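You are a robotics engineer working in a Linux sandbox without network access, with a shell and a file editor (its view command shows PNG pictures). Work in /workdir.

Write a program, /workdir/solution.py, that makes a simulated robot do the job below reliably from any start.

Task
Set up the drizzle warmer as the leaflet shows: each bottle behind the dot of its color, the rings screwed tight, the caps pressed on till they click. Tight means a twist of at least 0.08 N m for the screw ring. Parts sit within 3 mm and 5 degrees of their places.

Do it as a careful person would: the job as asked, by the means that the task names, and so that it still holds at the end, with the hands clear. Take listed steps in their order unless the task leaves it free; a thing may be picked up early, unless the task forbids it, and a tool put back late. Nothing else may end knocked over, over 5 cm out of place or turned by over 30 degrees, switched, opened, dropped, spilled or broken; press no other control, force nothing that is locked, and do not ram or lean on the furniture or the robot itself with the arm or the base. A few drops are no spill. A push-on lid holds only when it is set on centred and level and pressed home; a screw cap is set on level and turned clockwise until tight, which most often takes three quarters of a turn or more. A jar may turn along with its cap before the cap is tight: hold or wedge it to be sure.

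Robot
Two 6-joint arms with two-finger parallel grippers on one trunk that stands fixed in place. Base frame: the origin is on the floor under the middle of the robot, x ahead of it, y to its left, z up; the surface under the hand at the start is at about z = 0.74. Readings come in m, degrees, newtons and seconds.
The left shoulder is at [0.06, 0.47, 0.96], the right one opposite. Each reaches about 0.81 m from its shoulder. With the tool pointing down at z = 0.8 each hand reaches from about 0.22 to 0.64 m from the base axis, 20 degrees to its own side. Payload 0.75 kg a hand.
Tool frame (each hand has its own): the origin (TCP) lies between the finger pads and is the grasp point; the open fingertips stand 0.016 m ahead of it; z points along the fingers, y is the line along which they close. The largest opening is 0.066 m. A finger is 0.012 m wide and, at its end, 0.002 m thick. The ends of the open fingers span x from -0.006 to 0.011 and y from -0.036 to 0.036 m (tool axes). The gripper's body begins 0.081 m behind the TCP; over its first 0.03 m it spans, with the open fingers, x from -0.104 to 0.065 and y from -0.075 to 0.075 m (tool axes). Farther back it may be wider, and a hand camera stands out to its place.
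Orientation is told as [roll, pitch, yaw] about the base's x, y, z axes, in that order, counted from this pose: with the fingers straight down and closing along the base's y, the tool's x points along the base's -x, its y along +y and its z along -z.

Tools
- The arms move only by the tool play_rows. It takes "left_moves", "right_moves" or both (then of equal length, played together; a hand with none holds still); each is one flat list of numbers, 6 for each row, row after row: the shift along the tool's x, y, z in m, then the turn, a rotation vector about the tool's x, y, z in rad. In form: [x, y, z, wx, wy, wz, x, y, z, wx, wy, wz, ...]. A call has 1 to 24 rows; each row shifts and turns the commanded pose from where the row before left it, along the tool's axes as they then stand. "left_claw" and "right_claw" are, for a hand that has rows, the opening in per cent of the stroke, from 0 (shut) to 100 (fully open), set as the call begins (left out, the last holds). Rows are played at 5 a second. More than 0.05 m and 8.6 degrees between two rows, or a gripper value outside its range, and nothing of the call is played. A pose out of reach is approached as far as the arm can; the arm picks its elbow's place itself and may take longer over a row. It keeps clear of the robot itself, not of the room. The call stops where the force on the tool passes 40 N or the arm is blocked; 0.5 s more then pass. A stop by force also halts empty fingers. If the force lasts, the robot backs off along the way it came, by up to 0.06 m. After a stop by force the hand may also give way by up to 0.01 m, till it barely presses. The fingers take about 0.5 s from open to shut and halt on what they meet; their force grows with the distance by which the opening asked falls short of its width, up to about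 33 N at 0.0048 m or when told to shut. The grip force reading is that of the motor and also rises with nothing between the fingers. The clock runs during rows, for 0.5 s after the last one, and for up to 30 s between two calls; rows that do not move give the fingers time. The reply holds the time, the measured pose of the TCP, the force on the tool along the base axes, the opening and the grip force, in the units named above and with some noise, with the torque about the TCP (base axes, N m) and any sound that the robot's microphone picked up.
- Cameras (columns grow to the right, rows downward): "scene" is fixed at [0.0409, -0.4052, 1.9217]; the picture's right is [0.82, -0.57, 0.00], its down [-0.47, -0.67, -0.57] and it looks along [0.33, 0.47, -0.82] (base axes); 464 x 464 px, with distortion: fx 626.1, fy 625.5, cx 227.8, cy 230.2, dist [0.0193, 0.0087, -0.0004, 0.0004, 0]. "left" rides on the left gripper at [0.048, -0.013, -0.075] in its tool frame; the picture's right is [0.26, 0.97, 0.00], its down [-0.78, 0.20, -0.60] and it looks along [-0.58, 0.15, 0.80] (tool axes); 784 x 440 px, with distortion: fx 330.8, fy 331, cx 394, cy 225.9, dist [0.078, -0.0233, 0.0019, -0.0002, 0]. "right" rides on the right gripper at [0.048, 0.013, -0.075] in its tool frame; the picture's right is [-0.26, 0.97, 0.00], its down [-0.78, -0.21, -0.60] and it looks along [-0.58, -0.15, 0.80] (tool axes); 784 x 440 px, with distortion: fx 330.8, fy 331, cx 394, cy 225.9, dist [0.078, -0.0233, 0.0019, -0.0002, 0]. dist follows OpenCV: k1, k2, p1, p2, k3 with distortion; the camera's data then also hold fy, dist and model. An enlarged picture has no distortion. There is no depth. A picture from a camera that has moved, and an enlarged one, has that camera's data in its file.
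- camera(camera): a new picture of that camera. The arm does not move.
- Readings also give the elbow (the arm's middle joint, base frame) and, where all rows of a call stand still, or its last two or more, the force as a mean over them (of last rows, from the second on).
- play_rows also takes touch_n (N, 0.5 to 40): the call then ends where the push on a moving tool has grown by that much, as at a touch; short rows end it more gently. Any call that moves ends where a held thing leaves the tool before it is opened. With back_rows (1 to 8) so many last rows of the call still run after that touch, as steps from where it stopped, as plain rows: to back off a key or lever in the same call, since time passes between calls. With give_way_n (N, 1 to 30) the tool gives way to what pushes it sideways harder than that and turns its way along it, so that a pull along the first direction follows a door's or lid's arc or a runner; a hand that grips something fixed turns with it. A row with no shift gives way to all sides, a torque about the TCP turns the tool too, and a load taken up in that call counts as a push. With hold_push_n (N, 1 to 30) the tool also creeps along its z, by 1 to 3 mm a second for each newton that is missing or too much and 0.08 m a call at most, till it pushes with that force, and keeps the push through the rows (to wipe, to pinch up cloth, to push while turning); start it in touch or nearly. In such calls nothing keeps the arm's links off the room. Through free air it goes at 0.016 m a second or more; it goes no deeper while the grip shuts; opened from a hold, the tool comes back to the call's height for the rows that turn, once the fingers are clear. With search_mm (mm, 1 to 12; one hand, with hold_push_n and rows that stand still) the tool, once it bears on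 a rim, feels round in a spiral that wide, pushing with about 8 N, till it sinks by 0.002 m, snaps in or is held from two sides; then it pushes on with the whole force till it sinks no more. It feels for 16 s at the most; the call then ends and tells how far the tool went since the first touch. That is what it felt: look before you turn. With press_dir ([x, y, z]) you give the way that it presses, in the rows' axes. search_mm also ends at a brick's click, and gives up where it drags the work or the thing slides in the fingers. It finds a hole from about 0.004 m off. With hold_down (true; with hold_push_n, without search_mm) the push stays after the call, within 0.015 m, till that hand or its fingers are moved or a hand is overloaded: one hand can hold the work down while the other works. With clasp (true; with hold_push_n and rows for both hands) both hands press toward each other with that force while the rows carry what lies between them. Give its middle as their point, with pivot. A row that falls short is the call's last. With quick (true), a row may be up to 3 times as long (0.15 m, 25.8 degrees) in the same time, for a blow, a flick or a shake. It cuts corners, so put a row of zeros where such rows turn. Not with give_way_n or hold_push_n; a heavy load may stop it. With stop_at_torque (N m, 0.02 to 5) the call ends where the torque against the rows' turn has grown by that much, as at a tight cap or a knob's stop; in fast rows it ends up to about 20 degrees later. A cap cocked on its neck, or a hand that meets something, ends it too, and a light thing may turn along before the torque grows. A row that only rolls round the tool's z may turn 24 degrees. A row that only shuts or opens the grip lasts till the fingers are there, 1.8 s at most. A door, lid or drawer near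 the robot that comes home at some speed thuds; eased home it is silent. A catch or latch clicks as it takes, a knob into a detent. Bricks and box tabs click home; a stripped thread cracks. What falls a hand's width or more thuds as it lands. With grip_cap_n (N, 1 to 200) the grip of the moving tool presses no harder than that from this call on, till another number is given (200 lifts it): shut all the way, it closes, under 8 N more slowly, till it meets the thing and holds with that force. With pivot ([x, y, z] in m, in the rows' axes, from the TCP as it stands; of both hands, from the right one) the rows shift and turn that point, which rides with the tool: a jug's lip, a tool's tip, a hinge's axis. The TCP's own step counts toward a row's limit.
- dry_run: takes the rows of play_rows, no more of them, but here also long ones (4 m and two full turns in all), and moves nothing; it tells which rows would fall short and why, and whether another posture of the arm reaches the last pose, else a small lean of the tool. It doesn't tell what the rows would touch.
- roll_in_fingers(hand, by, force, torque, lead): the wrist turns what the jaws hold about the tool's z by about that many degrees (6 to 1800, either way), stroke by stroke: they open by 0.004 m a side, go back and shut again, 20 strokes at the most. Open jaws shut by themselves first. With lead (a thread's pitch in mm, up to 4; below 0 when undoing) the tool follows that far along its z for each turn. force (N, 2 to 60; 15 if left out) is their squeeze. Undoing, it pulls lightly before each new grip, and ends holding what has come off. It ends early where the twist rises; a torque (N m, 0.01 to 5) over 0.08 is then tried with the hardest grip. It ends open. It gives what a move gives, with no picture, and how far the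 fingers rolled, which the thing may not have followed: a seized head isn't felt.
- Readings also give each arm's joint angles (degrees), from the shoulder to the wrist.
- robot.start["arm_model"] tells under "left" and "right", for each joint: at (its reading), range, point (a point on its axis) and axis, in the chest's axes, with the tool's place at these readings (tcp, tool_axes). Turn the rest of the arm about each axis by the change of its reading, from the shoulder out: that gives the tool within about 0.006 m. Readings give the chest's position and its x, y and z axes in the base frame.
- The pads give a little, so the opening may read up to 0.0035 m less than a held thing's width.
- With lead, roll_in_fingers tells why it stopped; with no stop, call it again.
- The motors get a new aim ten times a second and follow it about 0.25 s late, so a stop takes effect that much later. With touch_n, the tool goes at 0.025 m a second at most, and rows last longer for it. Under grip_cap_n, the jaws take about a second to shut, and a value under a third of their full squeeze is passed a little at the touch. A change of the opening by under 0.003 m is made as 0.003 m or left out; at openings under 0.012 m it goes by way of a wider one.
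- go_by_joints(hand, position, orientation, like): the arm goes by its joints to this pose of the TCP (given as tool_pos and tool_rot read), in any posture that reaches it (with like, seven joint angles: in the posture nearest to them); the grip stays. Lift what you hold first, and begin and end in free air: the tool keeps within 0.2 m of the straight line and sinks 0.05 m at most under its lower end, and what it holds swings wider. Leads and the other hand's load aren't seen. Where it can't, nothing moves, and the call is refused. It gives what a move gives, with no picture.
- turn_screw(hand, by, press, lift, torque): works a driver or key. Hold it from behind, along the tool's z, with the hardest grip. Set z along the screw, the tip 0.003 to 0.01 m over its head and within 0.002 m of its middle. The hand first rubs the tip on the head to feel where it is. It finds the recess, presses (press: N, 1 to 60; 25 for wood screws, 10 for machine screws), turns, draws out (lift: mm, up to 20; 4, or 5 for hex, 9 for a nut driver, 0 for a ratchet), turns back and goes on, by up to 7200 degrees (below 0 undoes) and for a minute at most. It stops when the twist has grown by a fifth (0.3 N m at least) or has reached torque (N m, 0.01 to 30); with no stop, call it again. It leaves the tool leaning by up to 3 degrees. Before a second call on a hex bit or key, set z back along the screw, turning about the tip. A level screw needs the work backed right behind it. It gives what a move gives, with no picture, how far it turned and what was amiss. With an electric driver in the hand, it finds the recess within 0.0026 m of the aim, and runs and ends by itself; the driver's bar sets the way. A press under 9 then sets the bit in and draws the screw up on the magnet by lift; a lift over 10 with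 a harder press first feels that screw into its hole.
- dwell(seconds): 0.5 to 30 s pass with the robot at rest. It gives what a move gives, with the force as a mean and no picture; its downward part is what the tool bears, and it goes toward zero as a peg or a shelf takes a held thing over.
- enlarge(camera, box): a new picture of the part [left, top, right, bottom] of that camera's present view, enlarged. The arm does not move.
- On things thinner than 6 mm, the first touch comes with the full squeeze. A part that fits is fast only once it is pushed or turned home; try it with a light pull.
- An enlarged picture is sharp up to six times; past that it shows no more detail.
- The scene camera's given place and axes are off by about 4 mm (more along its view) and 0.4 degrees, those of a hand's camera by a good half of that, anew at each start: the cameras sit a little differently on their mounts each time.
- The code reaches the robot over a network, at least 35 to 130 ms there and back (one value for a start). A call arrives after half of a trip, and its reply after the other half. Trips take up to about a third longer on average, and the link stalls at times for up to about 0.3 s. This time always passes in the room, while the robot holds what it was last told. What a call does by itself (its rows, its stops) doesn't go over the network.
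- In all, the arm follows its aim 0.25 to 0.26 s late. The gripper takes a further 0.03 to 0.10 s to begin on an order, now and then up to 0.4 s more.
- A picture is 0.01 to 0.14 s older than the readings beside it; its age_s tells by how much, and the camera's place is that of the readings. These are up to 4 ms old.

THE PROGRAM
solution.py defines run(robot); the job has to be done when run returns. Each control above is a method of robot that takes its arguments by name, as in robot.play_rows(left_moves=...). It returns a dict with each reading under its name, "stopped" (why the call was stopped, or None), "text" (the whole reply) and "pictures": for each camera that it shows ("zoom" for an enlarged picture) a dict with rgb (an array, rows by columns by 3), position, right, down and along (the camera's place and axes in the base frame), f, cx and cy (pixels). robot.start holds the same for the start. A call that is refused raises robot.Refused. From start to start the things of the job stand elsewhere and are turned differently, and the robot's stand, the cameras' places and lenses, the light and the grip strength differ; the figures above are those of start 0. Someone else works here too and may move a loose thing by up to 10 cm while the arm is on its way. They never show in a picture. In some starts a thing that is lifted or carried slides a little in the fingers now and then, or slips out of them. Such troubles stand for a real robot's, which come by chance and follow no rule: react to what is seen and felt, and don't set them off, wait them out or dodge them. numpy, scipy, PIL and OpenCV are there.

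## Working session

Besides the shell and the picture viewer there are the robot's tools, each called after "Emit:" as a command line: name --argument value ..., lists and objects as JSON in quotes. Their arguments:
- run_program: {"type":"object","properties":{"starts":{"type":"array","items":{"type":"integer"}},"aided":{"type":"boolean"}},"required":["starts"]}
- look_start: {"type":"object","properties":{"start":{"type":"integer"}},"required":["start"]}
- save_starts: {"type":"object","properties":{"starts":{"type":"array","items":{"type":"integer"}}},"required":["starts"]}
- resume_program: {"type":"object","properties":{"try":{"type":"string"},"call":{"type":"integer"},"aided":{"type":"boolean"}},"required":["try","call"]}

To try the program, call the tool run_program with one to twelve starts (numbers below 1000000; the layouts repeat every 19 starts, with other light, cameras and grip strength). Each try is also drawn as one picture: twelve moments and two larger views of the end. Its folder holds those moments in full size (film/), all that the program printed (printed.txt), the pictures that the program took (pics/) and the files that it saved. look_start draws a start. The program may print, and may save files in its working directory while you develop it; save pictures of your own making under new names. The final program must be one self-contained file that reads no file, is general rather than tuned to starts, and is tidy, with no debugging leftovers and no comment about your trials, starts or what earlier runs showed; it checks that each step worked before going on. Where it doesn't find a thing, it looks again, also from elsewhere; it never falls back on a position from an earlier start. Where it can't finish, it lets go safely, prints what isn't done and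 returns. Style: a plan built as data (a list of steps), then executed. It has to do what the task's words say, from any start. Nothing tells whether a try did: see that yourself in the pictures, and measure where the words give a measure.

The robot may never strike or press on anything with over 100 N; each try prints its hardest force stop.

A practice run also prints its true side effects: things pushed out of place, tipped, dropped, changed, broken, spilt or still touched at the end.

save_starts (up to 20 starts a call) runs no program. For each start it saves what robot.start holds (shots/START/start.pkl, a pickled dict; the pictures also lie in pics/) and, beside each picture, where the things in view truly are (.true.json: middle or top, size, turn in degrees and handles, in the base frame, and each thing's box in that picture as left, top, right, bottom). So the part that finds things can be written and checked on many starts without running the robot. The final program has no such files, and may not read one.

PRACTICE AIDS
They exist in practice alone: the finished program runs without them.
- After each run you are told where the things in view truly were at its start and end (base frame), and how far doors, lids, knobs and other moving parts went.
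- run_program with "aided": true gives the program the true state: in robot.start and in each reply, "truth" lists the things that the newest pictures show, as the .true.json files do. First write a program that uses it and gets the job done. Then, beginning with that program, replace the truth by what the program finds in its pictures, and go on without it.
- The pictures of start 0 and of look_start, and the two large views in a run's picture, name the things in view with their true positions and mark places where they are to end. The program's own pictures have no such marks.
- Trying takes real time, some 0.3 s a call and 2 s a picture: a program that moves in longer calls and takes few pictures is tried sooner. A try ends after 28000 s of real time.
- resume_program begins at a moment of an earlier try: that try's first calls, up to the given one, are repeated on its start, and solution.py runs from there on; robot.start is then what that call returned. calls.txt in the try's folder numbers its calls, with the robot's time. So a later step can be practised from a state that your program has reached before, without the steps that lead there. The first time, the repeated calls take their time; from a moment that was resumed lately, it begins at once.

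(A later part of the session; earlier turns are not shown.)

```bash
cd /workdir && cat src/25_view.py src/26_shape.py
```

```text
# ---------------------------------------------------------------------------------------------
# Pictures
# ---------------------------------------------------------------------------------------------

class View:
    """A picture with its lens and the calibrated pose of its camera."""

    def __init__(self, picture, arm=None):
        self.rgb = np.ascontiguousarray(picture["rgb"], np.uint8)
        self.size = np.array(self.rgb.shape[1::-1])
        self.focal = np.array([picture["f"], picture.get("fy", picture["f"])])
        self.centre = np.array([picture["cx"], picture["cy"]])
        self.bend = np.array(picture.get("dist", np.zeros(5)), float)
        self.arm, self.cache = arm, {}
        if arm:
            self.joints, self.opening = arm.q.copy(), arm.opening
            self.pose, self.tool = arm.camera_pose(arm.q, arm.errors), arm.here
        else:
            self.tool = None
            self.pose = frame(picture["position"],
                              np.array([picture[k] for k in ("right", "down", "along")]).T)

    @property
    def eye(self):
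        return self.pose[:3, 3]

    def pixels(self, local):
        """Pixels of points given in the camera's frame."""
        spot = local[..., :2] / np.maximum(local[..., 2:], 0.005)
        x, y = spot[..., 0], spot[..., 1]
        k1, k2, p1, p2, _ = self.bend
        square = np.minimum(x * x + y * y, 2.2)
        skew = np.stack([2 * p1 * x * y + p2 * (square + 2 * x * x),
                         p1 * (square + 2 * y * y) + 2 * p2 * x * y], -1)
        return (spot * (1 + k1 * square + k2 * square ** 2)[..., None] + skew) * self.focal + self.centre

    def project(self, points):
        return self.pixels((np.asarray(points) - self.eye) @ self.pose[:3, :3])

    def normalised(self, pixels):
        lens = np.array([[self.focal[0], 0, self.centre[0]], [0, self.focal[1], self.centre[1]], [0, 0, 1]])
        spots = np.asarray(pixels, float).reshape(-1, 1, 2)
        return cv2.undistortPointsIter(spots, lens, self.bend, None, None, (3, 20, 1e-8))[:, 0]

    def rays(self, pixels):
        spots = self.normalised(pixels)
        return unit(np.c_[spots, np.ones(len(spots))]) @ self.pose[:3, :3].T

    def at_height(self, pixels, height):
        rays = self.rays(pixels)
        return self.eye + rays * ((height - self.eye[2]) / np.minimum(rays[:, 2:], -0.02))

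    def scale(self, point):
        """Pixels per metre at a point."""
        return self.focal[0] / max((point - self.eye) @ self.pose[:3, 2], 0.02)

    def shows(self, points, border=0):
        spots = self.project(points)
        ahead = (np.asarray(points) - self.eye) @ self.pose[:3, 2] > 0.02
        return ahead & np.all((spots > border) & (spots < self.size - 1 - border), axis=-1)

    def behind_fingers(self, points, margin=0.8 * MM):
        """Whether a finger of the camera's own hand stands between points and the lens."""
        hidden = np.zeros(len(points), bool)
        if self.tool is None:
            return hidden
        for side, planes in itertools.product((1, -1), FINGER_PLANES):
            ends = apply(inverse(self.tool), np.vstack([self.eye, points])) * [1, side, 1] - Y * self.opening / 2
            heights = ends @ planes[:, :3].T + planes[:, 3] - margin
            rise = heights[1:] - heights[0]
            crossing = -heights[0] / np.where(abs(rise) < 1e-9, 1e-9, rise)
            enters = np.where(rise < 0, crossing, 0).max(1)
            leaves = np.where(rise >= 0, crossing, 1).min(1)
            hidden |= np.maximum(enters, 0) < np.minimum(leaves, 1)
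        return hidden

    @property
    def fingers(self):
        """Mask of the pixels that the camera's own fingers cover, or nearly."""
        if "fingers" not in self.cache:
            grid = np.stack(np.meshgrid(*(np.arange(2, n, 4) for n in self.size)), -1)
            hidden = self.behind_fingers(self.eye + self.rays(grid), 2.5 * MM).reshape(grid.shape[:2])
            self.cache["fingers"] = cv2.resize(hidden.astype(np.uint8), tuple(self.size), interpolation=0) > 0
        return self.cache["fingers"]

    @property
    def faint(self):
        """Contrast per pixel at which an edge begins to stand out of this picture's grain."""
        if "faint" not in self.cache:
            smooth = np.log(cv2.GaussianBlur(self.rgb.astype(np.float32), (0, 0), 1.0) + 20)
            grain = np.linalg.norm(np.diff(smooth[::3], axis=1), axis=2)
            self.cache["faint"] = 0.008 + 1.5 * float(np.percentile(grain, 35))
        return self.cache["faint"]


# ---------------------------------------------------------------------------------------------
# Shapes, and fitting their outlines to pictures
# ---------------------------------------------------------------------------------------------

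# How the colour changes across an edge, going outward; ANY takes every change.
ANY, LIGHT_IN, DARK_IN, PURPLE_IN, RED_IN = range(5)
CUES = unit(np.array([[0, 0, 0], [-1, -1, -1], [1, 1, 1], [-1, 2, -1], [-2, 1, 1.0]])).astype(np.float32)
BINS = 16
AROUND = (np.arange(97) + 0.5) * 2 * np.pi / 96
MARCH = np.cumsum(0.6 * MM * 1.13 ** np.arange(28))


class Loft:
    """A stack of circles (z, radius) or rounded boxes (z, half x, half y, radius), given in mm.

    `rims` and `limbs` name the levels and the side bands whose edges show, each with its cue.
    """

    def __init__(self, levels, at=(0, 0), hollow=False, rims=None, limbs=None):
        rows = [row if len(row) == 4 else (row[0], row[1], row[1], row[1]) for row in levels]
        self.levels, self.at = np.array(rows, float) * MM, np.array([*at, 0.0]) * MM
        self.hollow, self.rims, self.limbs = hollow, rims or {}, limbs or {}

    def rim(self, level, angles):
        """Points of a level whose outward directions have these angles."""
        z, half_x, half_y, radius = self.levels[level]
        out = np.c_[np.cos(angles), np.sin(angles), np.zeros(len(angles))]
        return self.at + np.sign(out) * [half_x - radius, half_y - radius, 0] + out * radius + Z * z, out

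    def surface(self, spacing):
        """Points all over the side walls."""
        z = self.levels[:, 0]
        heights = np.unique(np.r_[z, np.arange(z[0], z[-1], 2 * spacing)])
        rims = np.array([self.evenly(level, spacing, self.levels[:, 1:3].max(0).sum() * 4)[0] for level in range(len(z))])
        return np.array([[np.interp(heights, z, column) for column in line.T] for line in rims.transpose(1, 0, 2)]
                        ).transpose(0, 2, 1).reshape(-1, 3)

    def evenly(self, level, spacing, length=None):
        """Evenly spaced points round a level, and their outward directions."""
        points, out = self.rim(level, AROUND)
        way = np.r_[0, np.cumsum(np.linalg.norm(np.diff(points, axis=0), axis=1))]
        stops = np.linspace(0, way[-1], max(12, int((length or way[-1]) / spacing)), endpoint=False)
        points, out = (np.stack([np.interp(stops, way, c) for c in a.T], 1) for a in (points, out))
        return points, unit(out)

    def contains(self, points, slack):
        """Whether points lie more than `slack` inside the side walls."""
        local, z = points - self.at, self.levels[:, 0]
        half_x, half_y, radius = (np.interp(local[..., 2], z, self.levels[:, k]) for k in (1, 2, 3))
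        dx, dy = abs(local[..., 0]) - half_x + radius, abs(local[..., 1]) - half_y + radius
        gap = np.hypot(np.maximum(dx, 0), np.maximum(dy, 0)) + np.minimum(np.maximum(dx, dy), 0) - radius
        return (gap < -slack) & (local[..., 2] > z[0] + slack) & (local[..., 2] < z[-1] - slack)

    def edges(self, eye, spacing):
        """Samples of the edges seen from `eye`, as (points, tangents, outward directions, cue)."""
        for level, cue in self.rims.items():
            points, out = self.evenly(level, spacing)
            yield points, np.cross(Z, out), out, cue
        for band, cue in self.limbs.items():
            (low, out), (high, _) = self.rim(band, AROUND), self.rim(band + 1, AROUND)
            facing = (np.cross(np.cross(Z, out), high - low) * (eye - low)).sum(1)
            for k in np.nonzero(facing[:-1] * facing[1:] < 0)[0]:
                share = facing[k] / (facing[k] - facing[k + 1])
                angle = AROUND[k:k + 1] + share * (AROUND[1] - AROUND[0])
                (start, normal), (end, _) = self.rim(band, angle), self.rim(band + 1, angle)
                yield (*line_samples(start[0], end[0], normal[0], spacing), cue)


def line_samples(start, end, outward, spacing):
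    count = max(2, int(norm(end - start) / spacing))
    points = start + (np.arange(count)[:, None] + 0.5) / count * (end - start)
    return points, np.tile(unit(end - start), (count, 1)), np.tile(outward, (count, 1))


class Shape:
    """A solid made of lofts, less the hollow ones."""

    def __init__(self, *lofts):
        self.lofts = lofts
        solid = [loft for loft in lofts if not loft.hollow]
        self.height = max(loft.levels[:, 0].max() for loft in solid)
        self.half = np.max([loft.levels[:, 1:3].max(0) + abs(loft.at[:2]) for loft in solid], axis=0)
        self.radius = max(norm(self.half - solid[0].levels[0, 3]) + solid[0].levels[0, 3], self.half.max())
        self.surface = np.vstack([loft.surface(2.5 * MM) for loft in solid])

    def contains(self, points, slack=0.15 * MM):
        inside = np.any([loft.contains(points, slack) for loft in self.lofts if not loft.hollow], axis=0)
        for loft in self.lofts:
            if loft.hollow:
                inside &= ~loft.contains(points, -slack)
        return inside

    def hides(self, points, eye, slack=0.15 * MM):
        """Whether the solid stands between points and the eye (both in its own frame)."""
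        ways = unit(eye - points)
        reach = norm([self.radius, self.height / 2])
        first = np.maximum(((Z * self.height / 2 - points) * ways).sum(1) - reach, 0)
        steps = np.r_[MARCH, np.linspace(0, 2 * reach, 30)[1:]]
        return self.contains(points[:, None] + ways[:, None] * (first[:, None] + steps)[..., None], slack).any(1)

    def edges(self, eye, spacing):
        return [edge for loft in self.lofts for edge in loft.edges(eye, spacing)]


class Outline:
    """The samples of a posed shape's edges that one view shows."""

    def __init__(self, shape, pose, view, others=(), pixels=6.0):
        eye = apply(inverse(pose), view.eye)
        edges = shape.edges(eye, max(pixels / view.scale(pose[:3, 3]), shape.radius / 45))
        points, tangents, outward = (np.vstack([edge[k] for edge in edges]) for k in range(3))
        cues = np.concatenate([np.full(len(edge[0]), edge[3]) for edge in edges])
        facing = ~shape.hides(points, eye)
        points = apply(pose, points)
        spots = view.project(points)
        along = unit(view.project(points + 1e-4 * tangents @ pose[:3, :3].T) - spots)
        normals = np.c_[-along[:, 1], along[:, 0]]
        out = ((view.project(points + 1e-4 * outward @ pose[:3, :3].T) - spots) * normals).sum(1)
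        shown = facing & view.shows(points, 4)
        if shape is not FINGERTIPS:
            shown &= ~view.behind_fingers(points)
        for other, place in others:
            if shown.any():
                shown[shown] = ~other.hides(apply(inverse(place), points[shown]),
                                            apply(inverse(place), view.eye), -0.7 * MM)
        self.view, self.share = view, shown.sum() / max(facing.sum(), 1)
        self.points, self.spots, self.cues = points[shown], spots[shown], cues[shown]
        self.normals = (normals * np.where(out < 0, -1, 1)[:, None])[shown]

    def slopes(self, origin, freedom):
        """Pixel motion of every sample for each column of `freedom` (twists about `origin`)."""
        moves = freedom[:3].T[:, None] + np.cross(freedom[3:].T[:, None], self.points - origin)
        return (self.view.project(self.points + 0.01 * moves) - self.spots).transpose(1, 2, 0) / 0.01

    def nearest_edges(self, reach=4):
        """Distance along each normal to the best edge near the sample, and that edge's clearness."""
        steps = np.arange(-reach - 3, reach + 3.1, 0.5)
        along = self.normals[:, ::-1] * [-1, 1]
        grid = (self.spots[:, None] + steps[:, None] * self.normals[:, None]).astype(np.float32)
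        colours = self.view.rgb.astype(np.float32)
        lines = np.mean([cv2.remap(colours, grid + (k * along[:, None]).astype(np.float32), None,
                                   cv2.INTER_LINEAR, borderMode=cv2.BORDER_REPLICATE)
                         for k in (-2, -1, 0, 1, 2)], axis=0)
        change = 2 * ndimage.gaussian_filter1d(lines, 1.6, axis=1, order=1) / (lines.mean(1, keepdims=True) + 20)
        strength = np.where((self.cues == ANY)[:, None], np.linalg.norm(change, axis=2),
                            np.einsum("nkc,nc->nk", change, CUES[self.cues]))
        before, here, after = strength[:, :-2], strength[:, 1:-1], strength[:, 2:]
        peaks = np.where((here >= before) & (here > after), clearness(here, self.view), 0)
        best = (peaks * np.exp(-0.5 * (steps[1:-1] / (0.6 * reach)) ** 2)).argmax(1)
        a, b, c, clear = (values[np.arange(len(best)), best] for values in (before, here, after, peaks))
        return steps[1:-1][best] + 0.25 * np.clip((c - a) / np.maximum(2 * b - a - c, 1e-6), -1, 1), clear


def clearness(strength, view):
    """Maps an edge's contrast per pixel to 0..1."""
    power = np.maximum(strength, 0) ** 2
    return power / (power + view.faint ** 2)


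def edge_maps(view, cue, shrink, slack):
    """For every direction, how clearly an edge of this cue lies within `slack` of each pixel."""
    if (cue, shrink) not in view.cache:
        small = cv2.resize(view.rgb, None, fx=1 / shrink, fy=1 / shrink, interpolation=cv2.INTER_AREA)
        smooth = np.log(cv2.GaussianBlur(small.astype(np.float32), (0, 0), 0.9) + 20)
        dx, dy = (cv2.Sobel(smooth, cv2.CV_32F, i, 1 - i, scale=0.125) for i in (1, 0))
        if cue == ANY:
            xx, xy, yy = (dx * dx).sum(2), (dx * dy).sum(2), (dy * dy).sum(2)
            size, angle = np.sqrt(xx + yy), 0.5 * np.arctan2(2 * xy, xx - yy)
        else:
            size, angle = cv2.cartToPolar(dx @ CUES[cue], dy @ CUES[cue])
        clear = 255 * clearness(size, view) * (0.4 + 0.6 * size / (cv2.dilate(size, np.ones((3, 3))) + 1e-6))
        agree = [np.cos(angle - k * np.float32(2 * np.pi / BINS)) for k in range(BINS)]
        view.cache[cue, shrink] = [(clear * np.square(np.square(a * a * (a > 0) if cue else a * a))).astype(np.uint8)
                                   for a in agree]
    if not slack:
        return np.array(view.cache[cue, shrink])
    box = (2 * slack + 1,) * 2
    return np.array([cv2.blur(cv2.dilate(m, np.ones(box)), box) for m in view.cache[cue, shrink]])


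def search(outlines, origin, freedom):
    """Coarse to fine: the mix of the freedoms that lays most samples on edges."""
    random = np.random.default_rng(0)
    outlines = [o for o in outlines if len(o.points)]
    slopes = [o.slopes(origin, freedom) for o in outlines]
    sway = np.sqrt(np.vstack([(s ** 2).sum(1) for s in slopes]).mean(0))
    trials = 1.3 * random.normal(size=(3000, len(sway)))
    blur = max(norm(sway) / 7, 1.0)
    for _ in range(5):
        score, count = -0.006 * (trials ** 2).sum(1), sum(min(len(o.points), 160) for o in outlines)
        for outline, slope in zip(outlines, slopes):
            some = np.linspace(0, len(slope) - 1, min(len(slope), 160)).astype(int)
            shrink = 2 if outline.view.focal[0] > 600 or blur > 3 else 1
            bins = np.round(np.arctan2(*outline.normals[some].T[::-1]) * BINS / (2 * np.pi)).astype(int) % BINS
            spots = (outline.spots[some, :, None] + slope[some] @ trials.T + 0.5) / shrink
            for cue in set(outline.cues[some]):
                maps = edge_maps(outline.view, cue, shrink, int(blur / shrink))
                own = outline.cues[some] == cue
                u, v = (np.clip(spots[own, k], 0, maps.shape[2 - k] - 1).astype(int) for k in (0, 1))
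                score += maps[bins[own, None], v, u].sum(0) / (255.0 * count)
        best = trials[np.argsort(-score)[:60]]
        jitter = np.minimum(0.8 * blur / np.maximum(sway, 1e-6), 0.4)
        trials = np.vstack([best, np.repeat(best, 24, 0) + jitter * random.normal(size=(1440, len(sway)))])
        blur = max(blur * 0.55, 0.7)
    return best[0]


class Fit:
    """A shape fitted to views, starting from `pose` and free along the 1-sigma twists in `freedom`.

    `support` is the share of the shown outline that lies on edges, `share` how much of it shows.
    """

    def __init__(self, shape, pose, views, freedom, others=(), coarse=True):
        self.pose, self.support, self.share = pose, 0.0, 0.0
        origin, state = pose[:3, 3], np.zeros(freedom.shape[1])
        for reach in ([None] if coarse else []) + [4, 3, 2, 2]:
            self.outlines = [o for o in (Outline(shape, self.pose, v, others) for v in views) if len(o.points)]
            if sum(len(o.points) for o in self.outlines) < 12:
                self.support = 0.0
                return
            if reach is None:
                state = search(self.outlines, origin, freedom)
            else:
                state = self.refined(state, freedom, reach)
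            self.pose = nudged(pose, freedom @ state)
        self.share = max(o.share for o in self.outlines)

    def refined(self, state, freedom, reach):
        slope = np.vstack([np.einsum("nak,na->nk", o.slopes(self.pose[:3, 3], freedom), o.normals)
                           for o in self.outlines])
        gap, clear = np.hstack([o.nearest_edges(reach) for o in self.outlines])
        near = np.concatenate([np.full(len(o.points), np.hypot(0.7, 0.1 * MM * o.view.scale(self.pose[:3, 3])))
                               for o in self.outlines])
        change = np.zeros(len(state))
        for _ in range(4):
            agree = clear / (1 + ((gap - slope @ change) / near) ** 2) ** 2
            weight = agree / near ** 2 * min(1, 60 / len(gap))
            normal = slope.T @ (slope * weight[:, None]) + np.eye(len(state))
            change = np.linalg.solve(normal, slope.T @ (weight * gap) - state)
        self.support = float((clear / (1 + ((gap - slope @ change) / (1.5 * near)) ** 4)).mean())
        self.covariance = freedom @ np.linalg.inv(normal) @ freedom.T
        return state + change


def freedoms(shift=(0, 0, 0), spin=(0, 0, 0), axes=np.eye(3), lever=(0, 0, 0)):
    """Twists along and about `axes` (mm, degrees); `lever` leads from the turns' centre to the origin."""
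    shifts = [np.r_[axis * size * MM, 0, 0, 0] for axis, size in zip(axes.T, shift) if size]
    spins = [np.r_[np.cross(axis, lever), axis] * size * DEG for axis, size in zip(axes.T, spin) if size]
    return np.array(shifts + spins).T
```

```bash
cd /workdir && cat src/27_parts.py src/30_arm.py
```

```text
# ---------------------------------------------------------------------------------------------
# The kit and the gripper. Every part's origin is the middle of its foot. The warmer's origin lies
# under the middle of its well, its x axis runs along the well and its dots are on the -y side.
# ---------------------------------------------------------------------------------------------

SLOT_X = (-84, -28, 28, 84)
DOT_Y, DOT_RADIUS = -46, 9.4
PROBE_HOLE = (135, 0)

WARMER = Shape(
    Loft([(0, 152, 56, 8), (50, 152, 56, 8)], at=(0, -12), rims={1: LIGHT_IN}),
    Loft([(16, 115.8, 25.8, 1.5), (50, 115.8, 25.8, 1.5)], hollow=True, rims={1: DARK_IN}),
    Loft([(16, 2.6, 2.6, 1.6), (50, 2.6, 2.6, 1.6)], at=PROBE_HOLE, hollow=True, rims={1: DARK_IN}),
    *[Loft([(49.9, DOT_RADIUS), (50, DOT_RADIUS)], at=(x, DOT_Y), rims={1: DARK_IN}) for x in SLOT_X])
LINER = Shape(
    Loft([(0, 114.8, 24.8, 5.5), (45.2, 114.8, 24.8, 5.5)], rims={1: PURPLE_IN}),
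    Loft([(2, 112.6, 22.6, 4), (46, 112.6, 22.6, 4)], hollow=True))
COVER = Shape(
    Loft([(0, 119, 29, 1), (13, 119, 29, 1)], rims={1: PURPLE_IN}),
    Loft([(0, 116, 26, 1), (9, 116, 26, 1)], hollow=True),
    *[Loft([(9, 18.8, 18.8, 7), (13, 18.8, 18.8, 7)], at=(x, 0), hollow=True, rims={0: ANY, 1: ANY}) for x in SLOT_X])
BOTTLE = Shape(
    Loft([(0, 18, 18, 8.5), (72, 18, 18, 8.5), (78.7, 18, 18, 8.5), (86, 12.2, 12.2, 5.5)],
         rims={0: ANY, 1: ANY, 2: ANY, 3: ANY}, limbs={0: ANY, 1: ANY}),
    Loft([(86, 11.5), (93, 11.5), (94, 12.2), (100.5, 12.2), (102, 11.4)], rims={4: ANY}),
    Loft([(102, 7.9), (107.8, 7.9), (110, 6.5)], rims={2: ANY}, limbs={0: ANY}),
    Loft([(110, 5), (110.05, 5)], rims={1: DARK_IN}))
NOZZLE = Shape(
    Loft([(0, 12), (2, 12)], rims={1: ANY}),
    Loft([(2, 9.5), (13, 9.5), (24, 6.05)], rims={0: ANY, 2: ANY}, limbs={0: ANY, 1: ANY}),
    Loft([(24, 4), (31.3, 4), (33, 2.8)], rims={2: ANY}, limbs={0: ANY}),
    Loft([(30, 1.3), (33, 1.3)], hollow=True, rims={1: DARK_IN}))
RING = Shape(
    Loft([(0, 16.6), (13, 16.6), (14, 15.5)], rims={0: ANY, 1: ANY}, limbs={0: ANY}),
    Loft([(0, 13), (11.3, 13), (11.4, 10.5), (14, 10.5)], hollow=True, rims={3: ANY}))
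CAP = Shape(
    Loft([(0, 7), (9.4, 7), (16, 7), (18, 6.3), (19, 5.4)], rims={0: ANY, 1: ANY, 3: ANY, 4: ANY}, limbs={0: ANY, 1: ANY}),
    Loft([(0, 4.3), (9, 4.3)], hollow=True, rims={0: DARK_IN}))
PROBE = Shape(
    Loft([(66, 4), (68.3, 14.4), (79.3, 14.4), (80.5, 13)], rims={1: ANY, 2: ANY, 3: ANY}, limbs={1: ANY}),
    Loft([(0, 0.5), (3, 2), (66, 2)], limbs={0: ANY, 1: ANY}))
STAND = Shape(
    Loft([(0, 25, 25, 1), (42, 25, 25, 1)], rims={1: ANY}),
    Loft([(10, 2.6), (42, 2.6)], hollow=True, rims={1: DARK_IN}))

FINGERTIP = np.array([4.3, 0, 16.4]) * MM
PITCH_STEP = 7.5
ALL_ROUND = np.arange(0, 360, 7.5)


class Grip:
    """Where the fingers take a part (mm, degrees): their tips `height` above its foot, where it is
    `width` wide. The tool may face `facings` in the part's frame, pitch about its closing line by
    up to `pitch`, and leans across that line by `lean`. A `makeshift` serves only to move the part.
    """

    def __init__(self, height, width, pitch, facings=ALL_ROUND, lean=0, cost=0.0, makeshift=False):
        self.height, self.width, self.lean = height * MM, width * MM, lean * DEG
        self.pitches = np.arange(-(pitch // PITCH_STEP), pitch // PITCH_STEP + 1) * PITCH_STEP
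        self.facings, self.cost, self.makeshift = facings, cost, makeshift


class Hold:
    """A grip at one facing and pitch; `tool` is the tool's pose in the part's frame."""

    def __init__(self, grip, facing, pitch):
        self.grip, self.facing, self.pitch = grip, facing * DEG, pitch * DEG
        axes = turn(Z * self.facing) @ turn(X * grip.lean) @ turn(-Y * self.pitch) @ DOWN
        tips = Z * (grip.height + (2 + 4 * abs(np.sin(self.pitch))) * MM) + axes[:, 2] * 2 * MM
        self.tool = frame(tips - axes @ FINGERTIP, axes)


class Kind:
    """A sort of part.

    period: the turn about its axis after which it looks the same (0 if round);
    sure: the support from which a sighting needs no closer look;
    rests: the ways it can lie on the table, as (lean of its axis, height of its origin);
    tint: how its colour differs from the table's; marks: points on it (mm) that help to calibrate.
    Holds that differ only by the part's symmetry form a family; neighbours differ by a pitch step.
    """

    def __init__(self, name, shape, count, period, sure, rests, grips=(), tint=None, marks=()):
        self.name, self.shape, self.count, self.period, self.sure = name, shape, count, period * DEG, sure
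        self.tint, self.marks = tint, np.array(marks) * MM
        self.rests = [frame((-np.sin(lean * DEG) * shape.height / 2, 0, lift * MM), turn(Y * lean * DEG))
                      for lean, lift in rests]
        self.holds, members = [], {}
        for grip in grips:
            for facing, pitch in itertools.product(grip.facings, grip.pitches):
                members.setdefault((grip, facing % period if period else 0, pitch), []).append(len(self.holds))
                self.holds.append(Hold(grip, facing, pitch))
        self.tools = np.array([hold.tool for hold in self.holds])
        self.widths, self.leans = np.array([(hold.grip.width, hold.grip.lean) for hold in self.holds]).reshape(-1, 2).T
        self.families = np.array(list(members.values()))
        order = {family: index for index, family in enumerate(members)}
        self.neighbours = np.array([[order.get((grip, facing, pitch + step * PITCH_STEP), index) for step in (0, -1, 1)]
                                    for (grip, facing, pitch), index in order.items()])


UPRIGHT, ALONG, ACROSS = (0, 0), (0, 180), (90, 270)
PURPLE, RED = unit(np.array([[1, -6, 5], [9, -5, -4.0]]))
KINDS = {kind.name: kind for kind in (
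    Kind("warmer", WARMER, 1, 360, 0.4, [UPRIGHT], marks=[(x, y, 50) for x in (-100, 100) for y in (-46, 26)]),
    Kind("cover", COVER, 1, 180, 0.55, [UPRIGHT], [Grip(3, 58, 45, ALONG), Grip(5, 18.4, 38, ACROSS, cost=2)],
         PURPLE, [(-84, 0, 12), (84, 0, 12)]),
    Kind("liner", LINER, 1, 180, 0.3, [UPRIGHT],
         [Grip(37, 50, 45, ALONG)] + [Grip(35, 49, 30, ALONG, lean, cost=5) for lean in (-14, 14)]),
    Kind("stand", STAND, 1, 90, 0.6, [UPRIGHT]),
    Kind("bottle", BOTTLE, 4, 90, 0.44, [UPRIGHT, (90, 18)], [Grip(90, 24.4, 143, ALL_ROUND[::2])], marks=[(0, 0, 85)]),
    Kind("ring", RING, 4, 0, 0.55, [UPRIGHT, (90, 16.4), (180, 14)],
         [Grip(4, 32.8, 180), Grip(7, 32.8, 53, cost=2, makeshift=True)], PURPLE, [(0, 0, 11)]),
    Kind("cap", CAP, 4, 0, 0.7, [UPRIGHT, (90, 7), (180, 19)],
         [Grip(5, 14, 180), Grip(7.5, 19, 0, lean=90, cost=2, makeshift=True)], RED),
    Kind("thermometer", PROBE, 1, 0, 0.6, [(79.3, 1.4)], [Grip(69, 28.8, 128)]),
    Kind("nozzle", NOZZLE, 4, 0, 0.6, [UPRIGHT, (105, 12.1)],
         [Grip(5, 19, 158), Grip(24, 8, 53, cost=3, makeshift=True)]))}

# One finger in the tool frame (mm), with y counted outward from its tip.
FINGER_PIECES = [np.array([[-0.9, 0, 16.3], [9.4, 0, 16.5], [9.4, 2, 16.5], [-0.9, 2, 16.3],
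                           [-24, 6.3, -48], [20.3, 5.4, -38], [20.3, 24.4, -38], [-24, 30, -48]]),
                 np.array([(x, y, z) for x, z in ((15, -37), (26, -45), (28, -51), (25, -57), (20, -71),
                                                  (-31, -71), (-30, -50)) for y in (6, 30)])]
FINGER_PLANES = [ConvexHull(piece * MM).equations for piece in FINGER_PIECES]
FINGER_EDGES = [([9.38, 0, 16.51], [-0.87, -0.16, 16.2], Z),
                ([-0.87, -0.16, 16.2], [-15.22, 3.78, -23.8], -X),
                ([9.19, 2.89, 14.56], [14.97, 14.44, -13.44], X)]


class Fingertips:
    """The edges that the open fingers show against the room."""
    radius = 0.04

    @staticmethod
    def edges(eye, spacing):
        return [(*line_samples(*((np.array([start, end]) * MM + Y * STROKE / 2) * [1, side, 1]), out, spacing), DARK_IN)
                for start, end, out in FINGER_EDGES for side in (1, -1)]

    @staticmethod
    def hides(points, eye):
        return np.zeros(len(points), bool)


FINGERTIPS = Fingertips()


# ---------------------------------------------------------------------------------------------
# One arm: calibrated pose, motion with friction compensation, gripper and camera
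# ---------------------------------------------------------------------------------------------

STROKE = 0.066
ROW_SHIFT, ROW_TURN, ROW_SPIN, MAX_ROWS = 0.048, 8.3 * DEG, 23 * DEG, 24
CAMERA_PLACE = np.array([0.048, -0.013, -0.075])
# Six joint offsets, four sags per unit of torque, then shift and turn of the camera and of the arm's foot.
ERROR_SPREAD = np.r_[[3 * DEG] * 6, np.array([0.02, 0.05, 0.1, 0.1]) * DEG,
                     [3 * MM] * 3, [0.3 * DEG] * 3, [2 * MM] * 3, [0.2 * DEG] * 3]
# A joint rests short of its aim by: a bias, a share of its load, and friction without and with load.
LAG_GUESS = np.array([[0, 0, 0.17, 0], [0, -0.11, 0.1, 0.08], [0, -0.09, 0.15, 0.06],
                      [0, 0, 0.1, 0], [0, 0, 0.15, 0], [0, 0, 0.15, 0]]) * DEG
LAG_SPREAD = np.array([0.1, 0.04, 0.1, 0.03]) * DEG
LAG_NOISE = 0.12 * DEG
BLOCKED = 4 * MM
RUN_UP = np.array([0, 1.6, 2.2, 0, 1.2, 0]) * DEG
RUN_UP_HEIGHT, SHOULDER_SHARE = 10 * MM, 0.75


class Arm(Linkage):
    def __init__(self, robot, side):
        start, model = robot.start, robot.start["arm_model"][side]
        super().__init__(np.array(start["chest position"]).round(3) + model["point"][1])
        self.robot, self.side = robot, side
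        mirror = 1 if side == "left" else -1
        self.signs = np.array([-mirror, 1, 1, -mirror, 1, -mirror])
        self.errors, self.finger_sights, self.table_tint = np.zeros(len(ERROR_SPREAD)), [], None
        self.load, self.parked, self.shunned = None, False, []
        self.read(start)
        self.aim = self.pose(self.q)
        picture = start["pictures"][side]
        axes = np.array([picture[k] for k in ("right", "down", "along")]).T
        self.mount = frame(CAMERA_PLACE * [1, mirror, 1], turn(rotvec(self.aim[:3, :3].T @ axes)))
        self.picture_size = np.array(picture["rgb"].shape[1::-1])
        self.lens = View(picture, self)
        self.lag_normal = np.tile(np.diag(LAG_SPREAD ** -2.0), (6, 1, 1))
        self.lag_moment = LAG_GUESS * LAG_SPREAD ** -2.0
        self.lag_fit, self.trim = LAG_GUESS.copy(), np.zeros(6)

    # -- state

    def read(self, reply):
        """Takes in a reply; the rounded joint and tool readings are merged into one posture."""
        self.reply = reply
        q = np.delete(reply[f"{self.side}_joint angles"], 2) * self.signs * DEG
        axes = Rotation.from_euler("xyz", reply[f"{self.side}_tool_rot"], degrees=True).as_matrix()
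        miss = difference(frame(reply[f"{self.side}_tool_pos"], axes @ DOWN), self.pose(q))
        weights = np.array([1 / (0.1 * MM)] * 3 + [1 / (0.1 * DEG)] * 3)
        slope = self.jacobian(q) * weights[:, None]
        self.q = q + np.linalg.solve(slope.T @ slope + np.eye(6) / (0.1 * DEG) ** 2, slope.T @ (miss * weights))
        self.opening = reply[f"{self.side}_width"]

    def joint_errors(self, q, errors):
        return errors[:6] + np.r_[0, errors[6:10], 0] * self.gravity(q)

    def stand(self, errors):
        return shifted(swung(np.eye(4), self.shoulder, errors[19:]), errors[16:19])

    def tool_pose(self, q, errors):
        return self.stand(errors) @ self.pose(q + self.joint_errors(q, errors))

    def camera_pose(self, q, errors):
        return self.tool_pose(q, errors) @ nudged(self.mount, errors[10:16])

    def sight_fingers(self, views):
        """Notes where the edges of the open fingers show; this pins the camera to the tool."""
        fits = [Fit(FINGERTIPS, v.tool, [v], freedoms((3, 3, 3), (0.2, 0.2, 0.2), v.tool[:3, :3])) for v in views]
        places = np.array([apply(inverse(fit.pose), view.eye) for fit, view in zip(fits, views)])
        for fit, place in zip(fits, places):
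            if fit.support > 0.6 and norm(place - np.median(places, axis=0)) < 0.6 * MM:
                outline = fit.outlines[0]
                gaps, clear = outline.nearest_edges(2)
                weights = (clear > 0.7) * (abs(gaps) < 0.8) / (0.2 * np.sqrt(len(gaps)))
                self.finger_sights.append((apply(inverse(fit.pose), outline.points),
                                           outline.normals * weights[:, None],
                                           outline.spots + gaps[:, None] * outline.normals))

    def fingertip_misses(self, errors):
        into_camera = inverse(nudged(self.mount, errors[10:16]))
        return np.concatenate([[0]] + [((self.lens.pixels(apply(into_camera, points)) - spots) * normals).sum(1)
                                       for points, normals, spots in self.finger_sights])

    @property
    def here(self):
        """The tool's true pose."""
        return self.tool_pose(self.q, self.errors)

    @property
    def twist(self):
        """The torque about the tool's z axis."""
        return abs(np.array(self.reply[f"{self.side}_wrist_torque"]) @ self.here[:3, 2])

    def readings_for(self, pose):
        q = self.joints(inverse(self.stand(self.errors)) @ pose)
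        return q - self.joint_errors(q, self.errors)

    # -- friction

    def lag_terms(self, q, ways):
        load = self.gravity(q)
        return np.c_[np.ones(6), load, ways, ways * abs(load)]

    def lag(self, q, ways):
        return (self.lag_terms(q, ways) * self.lag_fit).sum(1)

    def learn_lag(self, ways):
        terms, lag = self.lag_terms(self.q, ways), self.joints(self.aim) - self.q
        for j in np.nonzero((ways != 0) & (abs(lag - self.lag(self.q, ways)) < DEG))[0]:
            self.lag_normal[j] += np.outer(terms[j], terms[j]) / LAG_NOISE ** 2
            self.lag_moment[j] += terms[j] * lag[j] / LAG_NOISE ** 2
            self.lag_fit[j] = np.linalg.solve(self.lag_normal[j], self.lag_moment[j])

    # -- motion

    def take_reply(self, reply):
        """Takes in the reply to a move; returns False if the move was cut short."""
        self.read(reply)
        if reply["stopped"]:
            self.aim = self.pose(self.q)
        if self.load:
            self.load.follow(self)
        return not reply["stopped"]

    def play(self, aims, **options):
        """Sends the motors through these aims, one row each; returns False if the call was cut short."""
        rows, last = [], self.aim
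        for pose in aims:
            twist = difference(pose, last)
            parts = int(max(norm(twist[:3]) / ROW_SHIFT, norm(twist[3:]) / ROW_TURN)) + 1
            for _ in range(parts):
                rows.append(np.r_[twist[:3] @ last[:3, :3], twist[3:] @ last[:3, :3]] / parts)
                last = nudged(last, twist / parts)
        self.aim = last
        for part in np.array_split(np.array(rows).round(7), -(-len(rows) // MAX_ROWS)):
            if not self.take_reply(self.robot.play_rows(**{f"{self.side}_moves": part.ravel().tolist()}, **options)):
                return False
        return True

    def spin(self, angle, step=ROW_SPIN, **options):
        """Turns the tool about its own z axis; returns False if the call was cut short."""
        rows = min(int(abs(angle) / step) + 1, MAX_ROWS)
        self.aim = self.aim @ flat(0, 0, 0, angle)
        moves = [0, 0, 0, 0, 0, float(angle) / rows] * rows
        return self.take_reply(self.robot.play_rows(**{f"{self.side}_moves": moves}, **options))

    def jump(self, q):
        """Goes to a posture by the joints; afterwards the motors' aim is known exactly."""
        aim = self.pose(q)
        angles = Rotation.from_matrix(aim[:3, :3] @ DOWN).as_euler("xyz", degrees=True)
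        try:
            reply = self.robot.go_by_joints(hand=self.side, position=aim[:3, 3].tolist(), orientation=angles.tolist(),
                                            like=np.insert(q * self.signs / DEG, 2, 0).tolist())
        except self.robot.Refused:
            start = self.joints(self.aim)
            return self.play([self.pose(between) for between in
                              np.linspace(start, q, int(abs(q - start).max() / (5 * DEG)) + 2)[1:]])
        self.aim = aim
        return self.take_reply(reply)

    def go(self, q):
        """Goes to a posture by the joints, leading each by what its friction holds back."""
        return self.jump(q + self.lag(q, np.sign(q - self.q) * (RUN_UP > 0)))

    def rest(self):
        """Aims the motors at where the arm is, so that it presses on nothing."""
        self.jump(self.q + self.lag(self.q, np.zeros(6)))

    def follow(self, path, **options):
        """Follows a list of joint readings, each joint led by what its friction holds back."""
        aims, ways, anchor = [], np.zeros(6), self.q.copy()
        travel = np.ptp(np.vstack([self.q, path]), axis=0)
        for q in path:
            moved = (abs(q - anchor) > 0.03 * DEG) & (travel > 0.1 * DEG)
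            ways = np.where(moved, np.sign(q - anchor), ways)
            anchor = np.where(moved, q, anchor)
            aims.append(self.pose(q + self.lag(q, ways)))
        self.play(aims, **options)
        return ways

    def line(self, start, end, pace):
        """Joint readings along a straight move that starts and ends gently."""
        twist = difference(end, start)
        rows = int(max(norm(twist[:3]) / pace, norm(twist[3:]) / (5.5 * DEG)) * 1.3) + 3
        return [self.readings_for(nudged(start, twist * s)) for s in eased(rows)]

    def through(self, poses, pace=6 * MM, **options):
        """Goes through some poses at an even, slow pace."""
        path = []
        for last, pose in zip([self.here, *poses], poses):
            twist = difference(pose, last)
            rows = int(max(norm(twist[:3]) / pace, norm(twist[3:]) / (2.5 * DEG))) + 1
            path += [self.readings_for(nudged(last, twist * (k + 1) / rows)) for k in range(rows)]
        self.follow(path, **options)

    def lift(self, height):
        self.move(self.within_reach(shifted(self.here, Z * height)))

    def move(self, pose, pace=0.03):
        before = self.q
        ways = self.follow(self.line(self.here, pose, pace))
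        self.learn_lag(np.where(abs(self.q - before) > 2.5 * DEG, ways, 0))

    def slide(self, step, shares=(0.6, 0.9, 1.0), **options):
        """Shifts the motors' aim without turning it."""
        return self.play([shifted(self.aim, step * share) for share in shares], **options)

    def miss(self, pose, point):
        """From where a point of the tool is to where `pose` puts it."""
        return apply(pose, point) - apply(self.here, point)

    def drop(self, pose, top):
        """Comes down from `top` in one brisk move, after a run-up that takes the slack out of the joints.

        The tool nods a little about what it holds, so that the shoulder, which sticks most, keeps moving.
        """
        goal, start = self.readings_for(pose), self.readings_for(top)
        slope = self.jacobian(start)
        lever = top[:3, :3] @ (self.load.hold[:3, 3] if self.load else FINGERTIP)
        sink, nod = np.linalg.solve(slope, np.c_[np.r_[-Z, 0, 0, 0], np.r_[np.cross(lever, slope[3:, 1]), slope[3:, 1]]]).T
        nod *= max(-SHOULDER_SHARE / slope[2, 1] - sink[1], 0) / max(nod[1], 0.5)
        start -= nod * min(top[2, 3] - pose[2, 3], 25 * MM)
        ways = np.where(sink + nod < 0, -1, 1) * (RUN_UP > 0)
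        back = -ways * RUN_UP
        back[1] += min((RUN_UP_HEIGHT - slope[2] @ back) / slope[2, 1], 0)
        lead = self.lag(goal, ways) + self.trim
        for q in (start + back, start, goal):
            self.jump(q + lead)

    def settle(self, pose, top, point=np.zeros(3), tolerance=0.6 * MM, afresh=True):
        """Drops onto a pose in free air, trimming the joints until a point of the tool lands right."""
        if afresh:
            self.trim = np.zeros(6)
        for gain in (0.9, 0.7, 0.5, 0.0):
            self.drop(pose, top)
            miss = self.miss(pose, point)
            if not afresh and miss[2] < -BLOCKED:
                break
            self.trim += gain * (self.readings_for(pose) - self.q) * (0.5 if norm(miss) < tolerance else 1)
            if norm(miss) < tolerance:
                break

    def lower(self, pose, point=np.zeros(3), press=4 * MM, stride=4 * MM):
        """Goes down to a pose, or until the aim is `press` farther than the tool; returns the height left."""
        owed = 0.0
        while True:
            miss = self.miss(pose, point)
            if miss[2] > -0.4 * MM or owed > press:
                return -miss[2]
            step = min(stride, max(-miss[2], 1 * MM))
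            if not self.slide(np.r_[np.clip(miss[:2], -MM, MM) * (owed < press / 2), -step], (0.5, 1.0)):
                return -self.miss(pose, point)[2]
            owed = max(owed + step - (self.miss(pose, point)[2] - miss[2]), 0)

    def grip(self, opening, force=200, rows=1):
        self.play([self.aim] * rows, grip_cap_n=force,
                  **{f"{self.side}_claw": float(np.clip(100 * opening / STROKE, 0, 100))})

    # -- camera

    def look(self, points=None, margin=0.0):
        """A picture, enlarged as far as it still shows these points with a margin round them."""
        if points is not None:
            local = apply(inverse(self.camera_pose(self.q, self.errors)), np.reshape(points, (-1, 3)))
            spots, border = self.lens.pixels(local), margin * self.lens.focal[0] / np.maximum(local[:, 2:], 0.05)
            low, high = (spots - border).min(0), (spots + border).max(0)
            half = self.picture_size / 2 * max(((high - low) / self.picture_size).max(), 1 / 5)
            if half[0] < 0.4 * self.picture_size[0]:
                middle = np.clip((low + high) / 2, half, self.picture_size - half)
                box = np.r_[middle - half, middle + half].round().astype(int).tolist()
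                return View(self.robot.enlarge(camera=self.side, box=box)["pictures"]["zoom"], self)
        return View(self.robot.camera(camera=self.side)["pictures"][self.side], self)


def eased(rows):
    """Shares of the way at the end of each row, slow over the first two and the last three rows."""
    index = np.arange(rows)
    speed = np.minimum(np.minimum((index + 1) / 2, ((rows - index) / 3) ** 1.5), 1)
    return np.cumsum(speed) / speed.sum()
```

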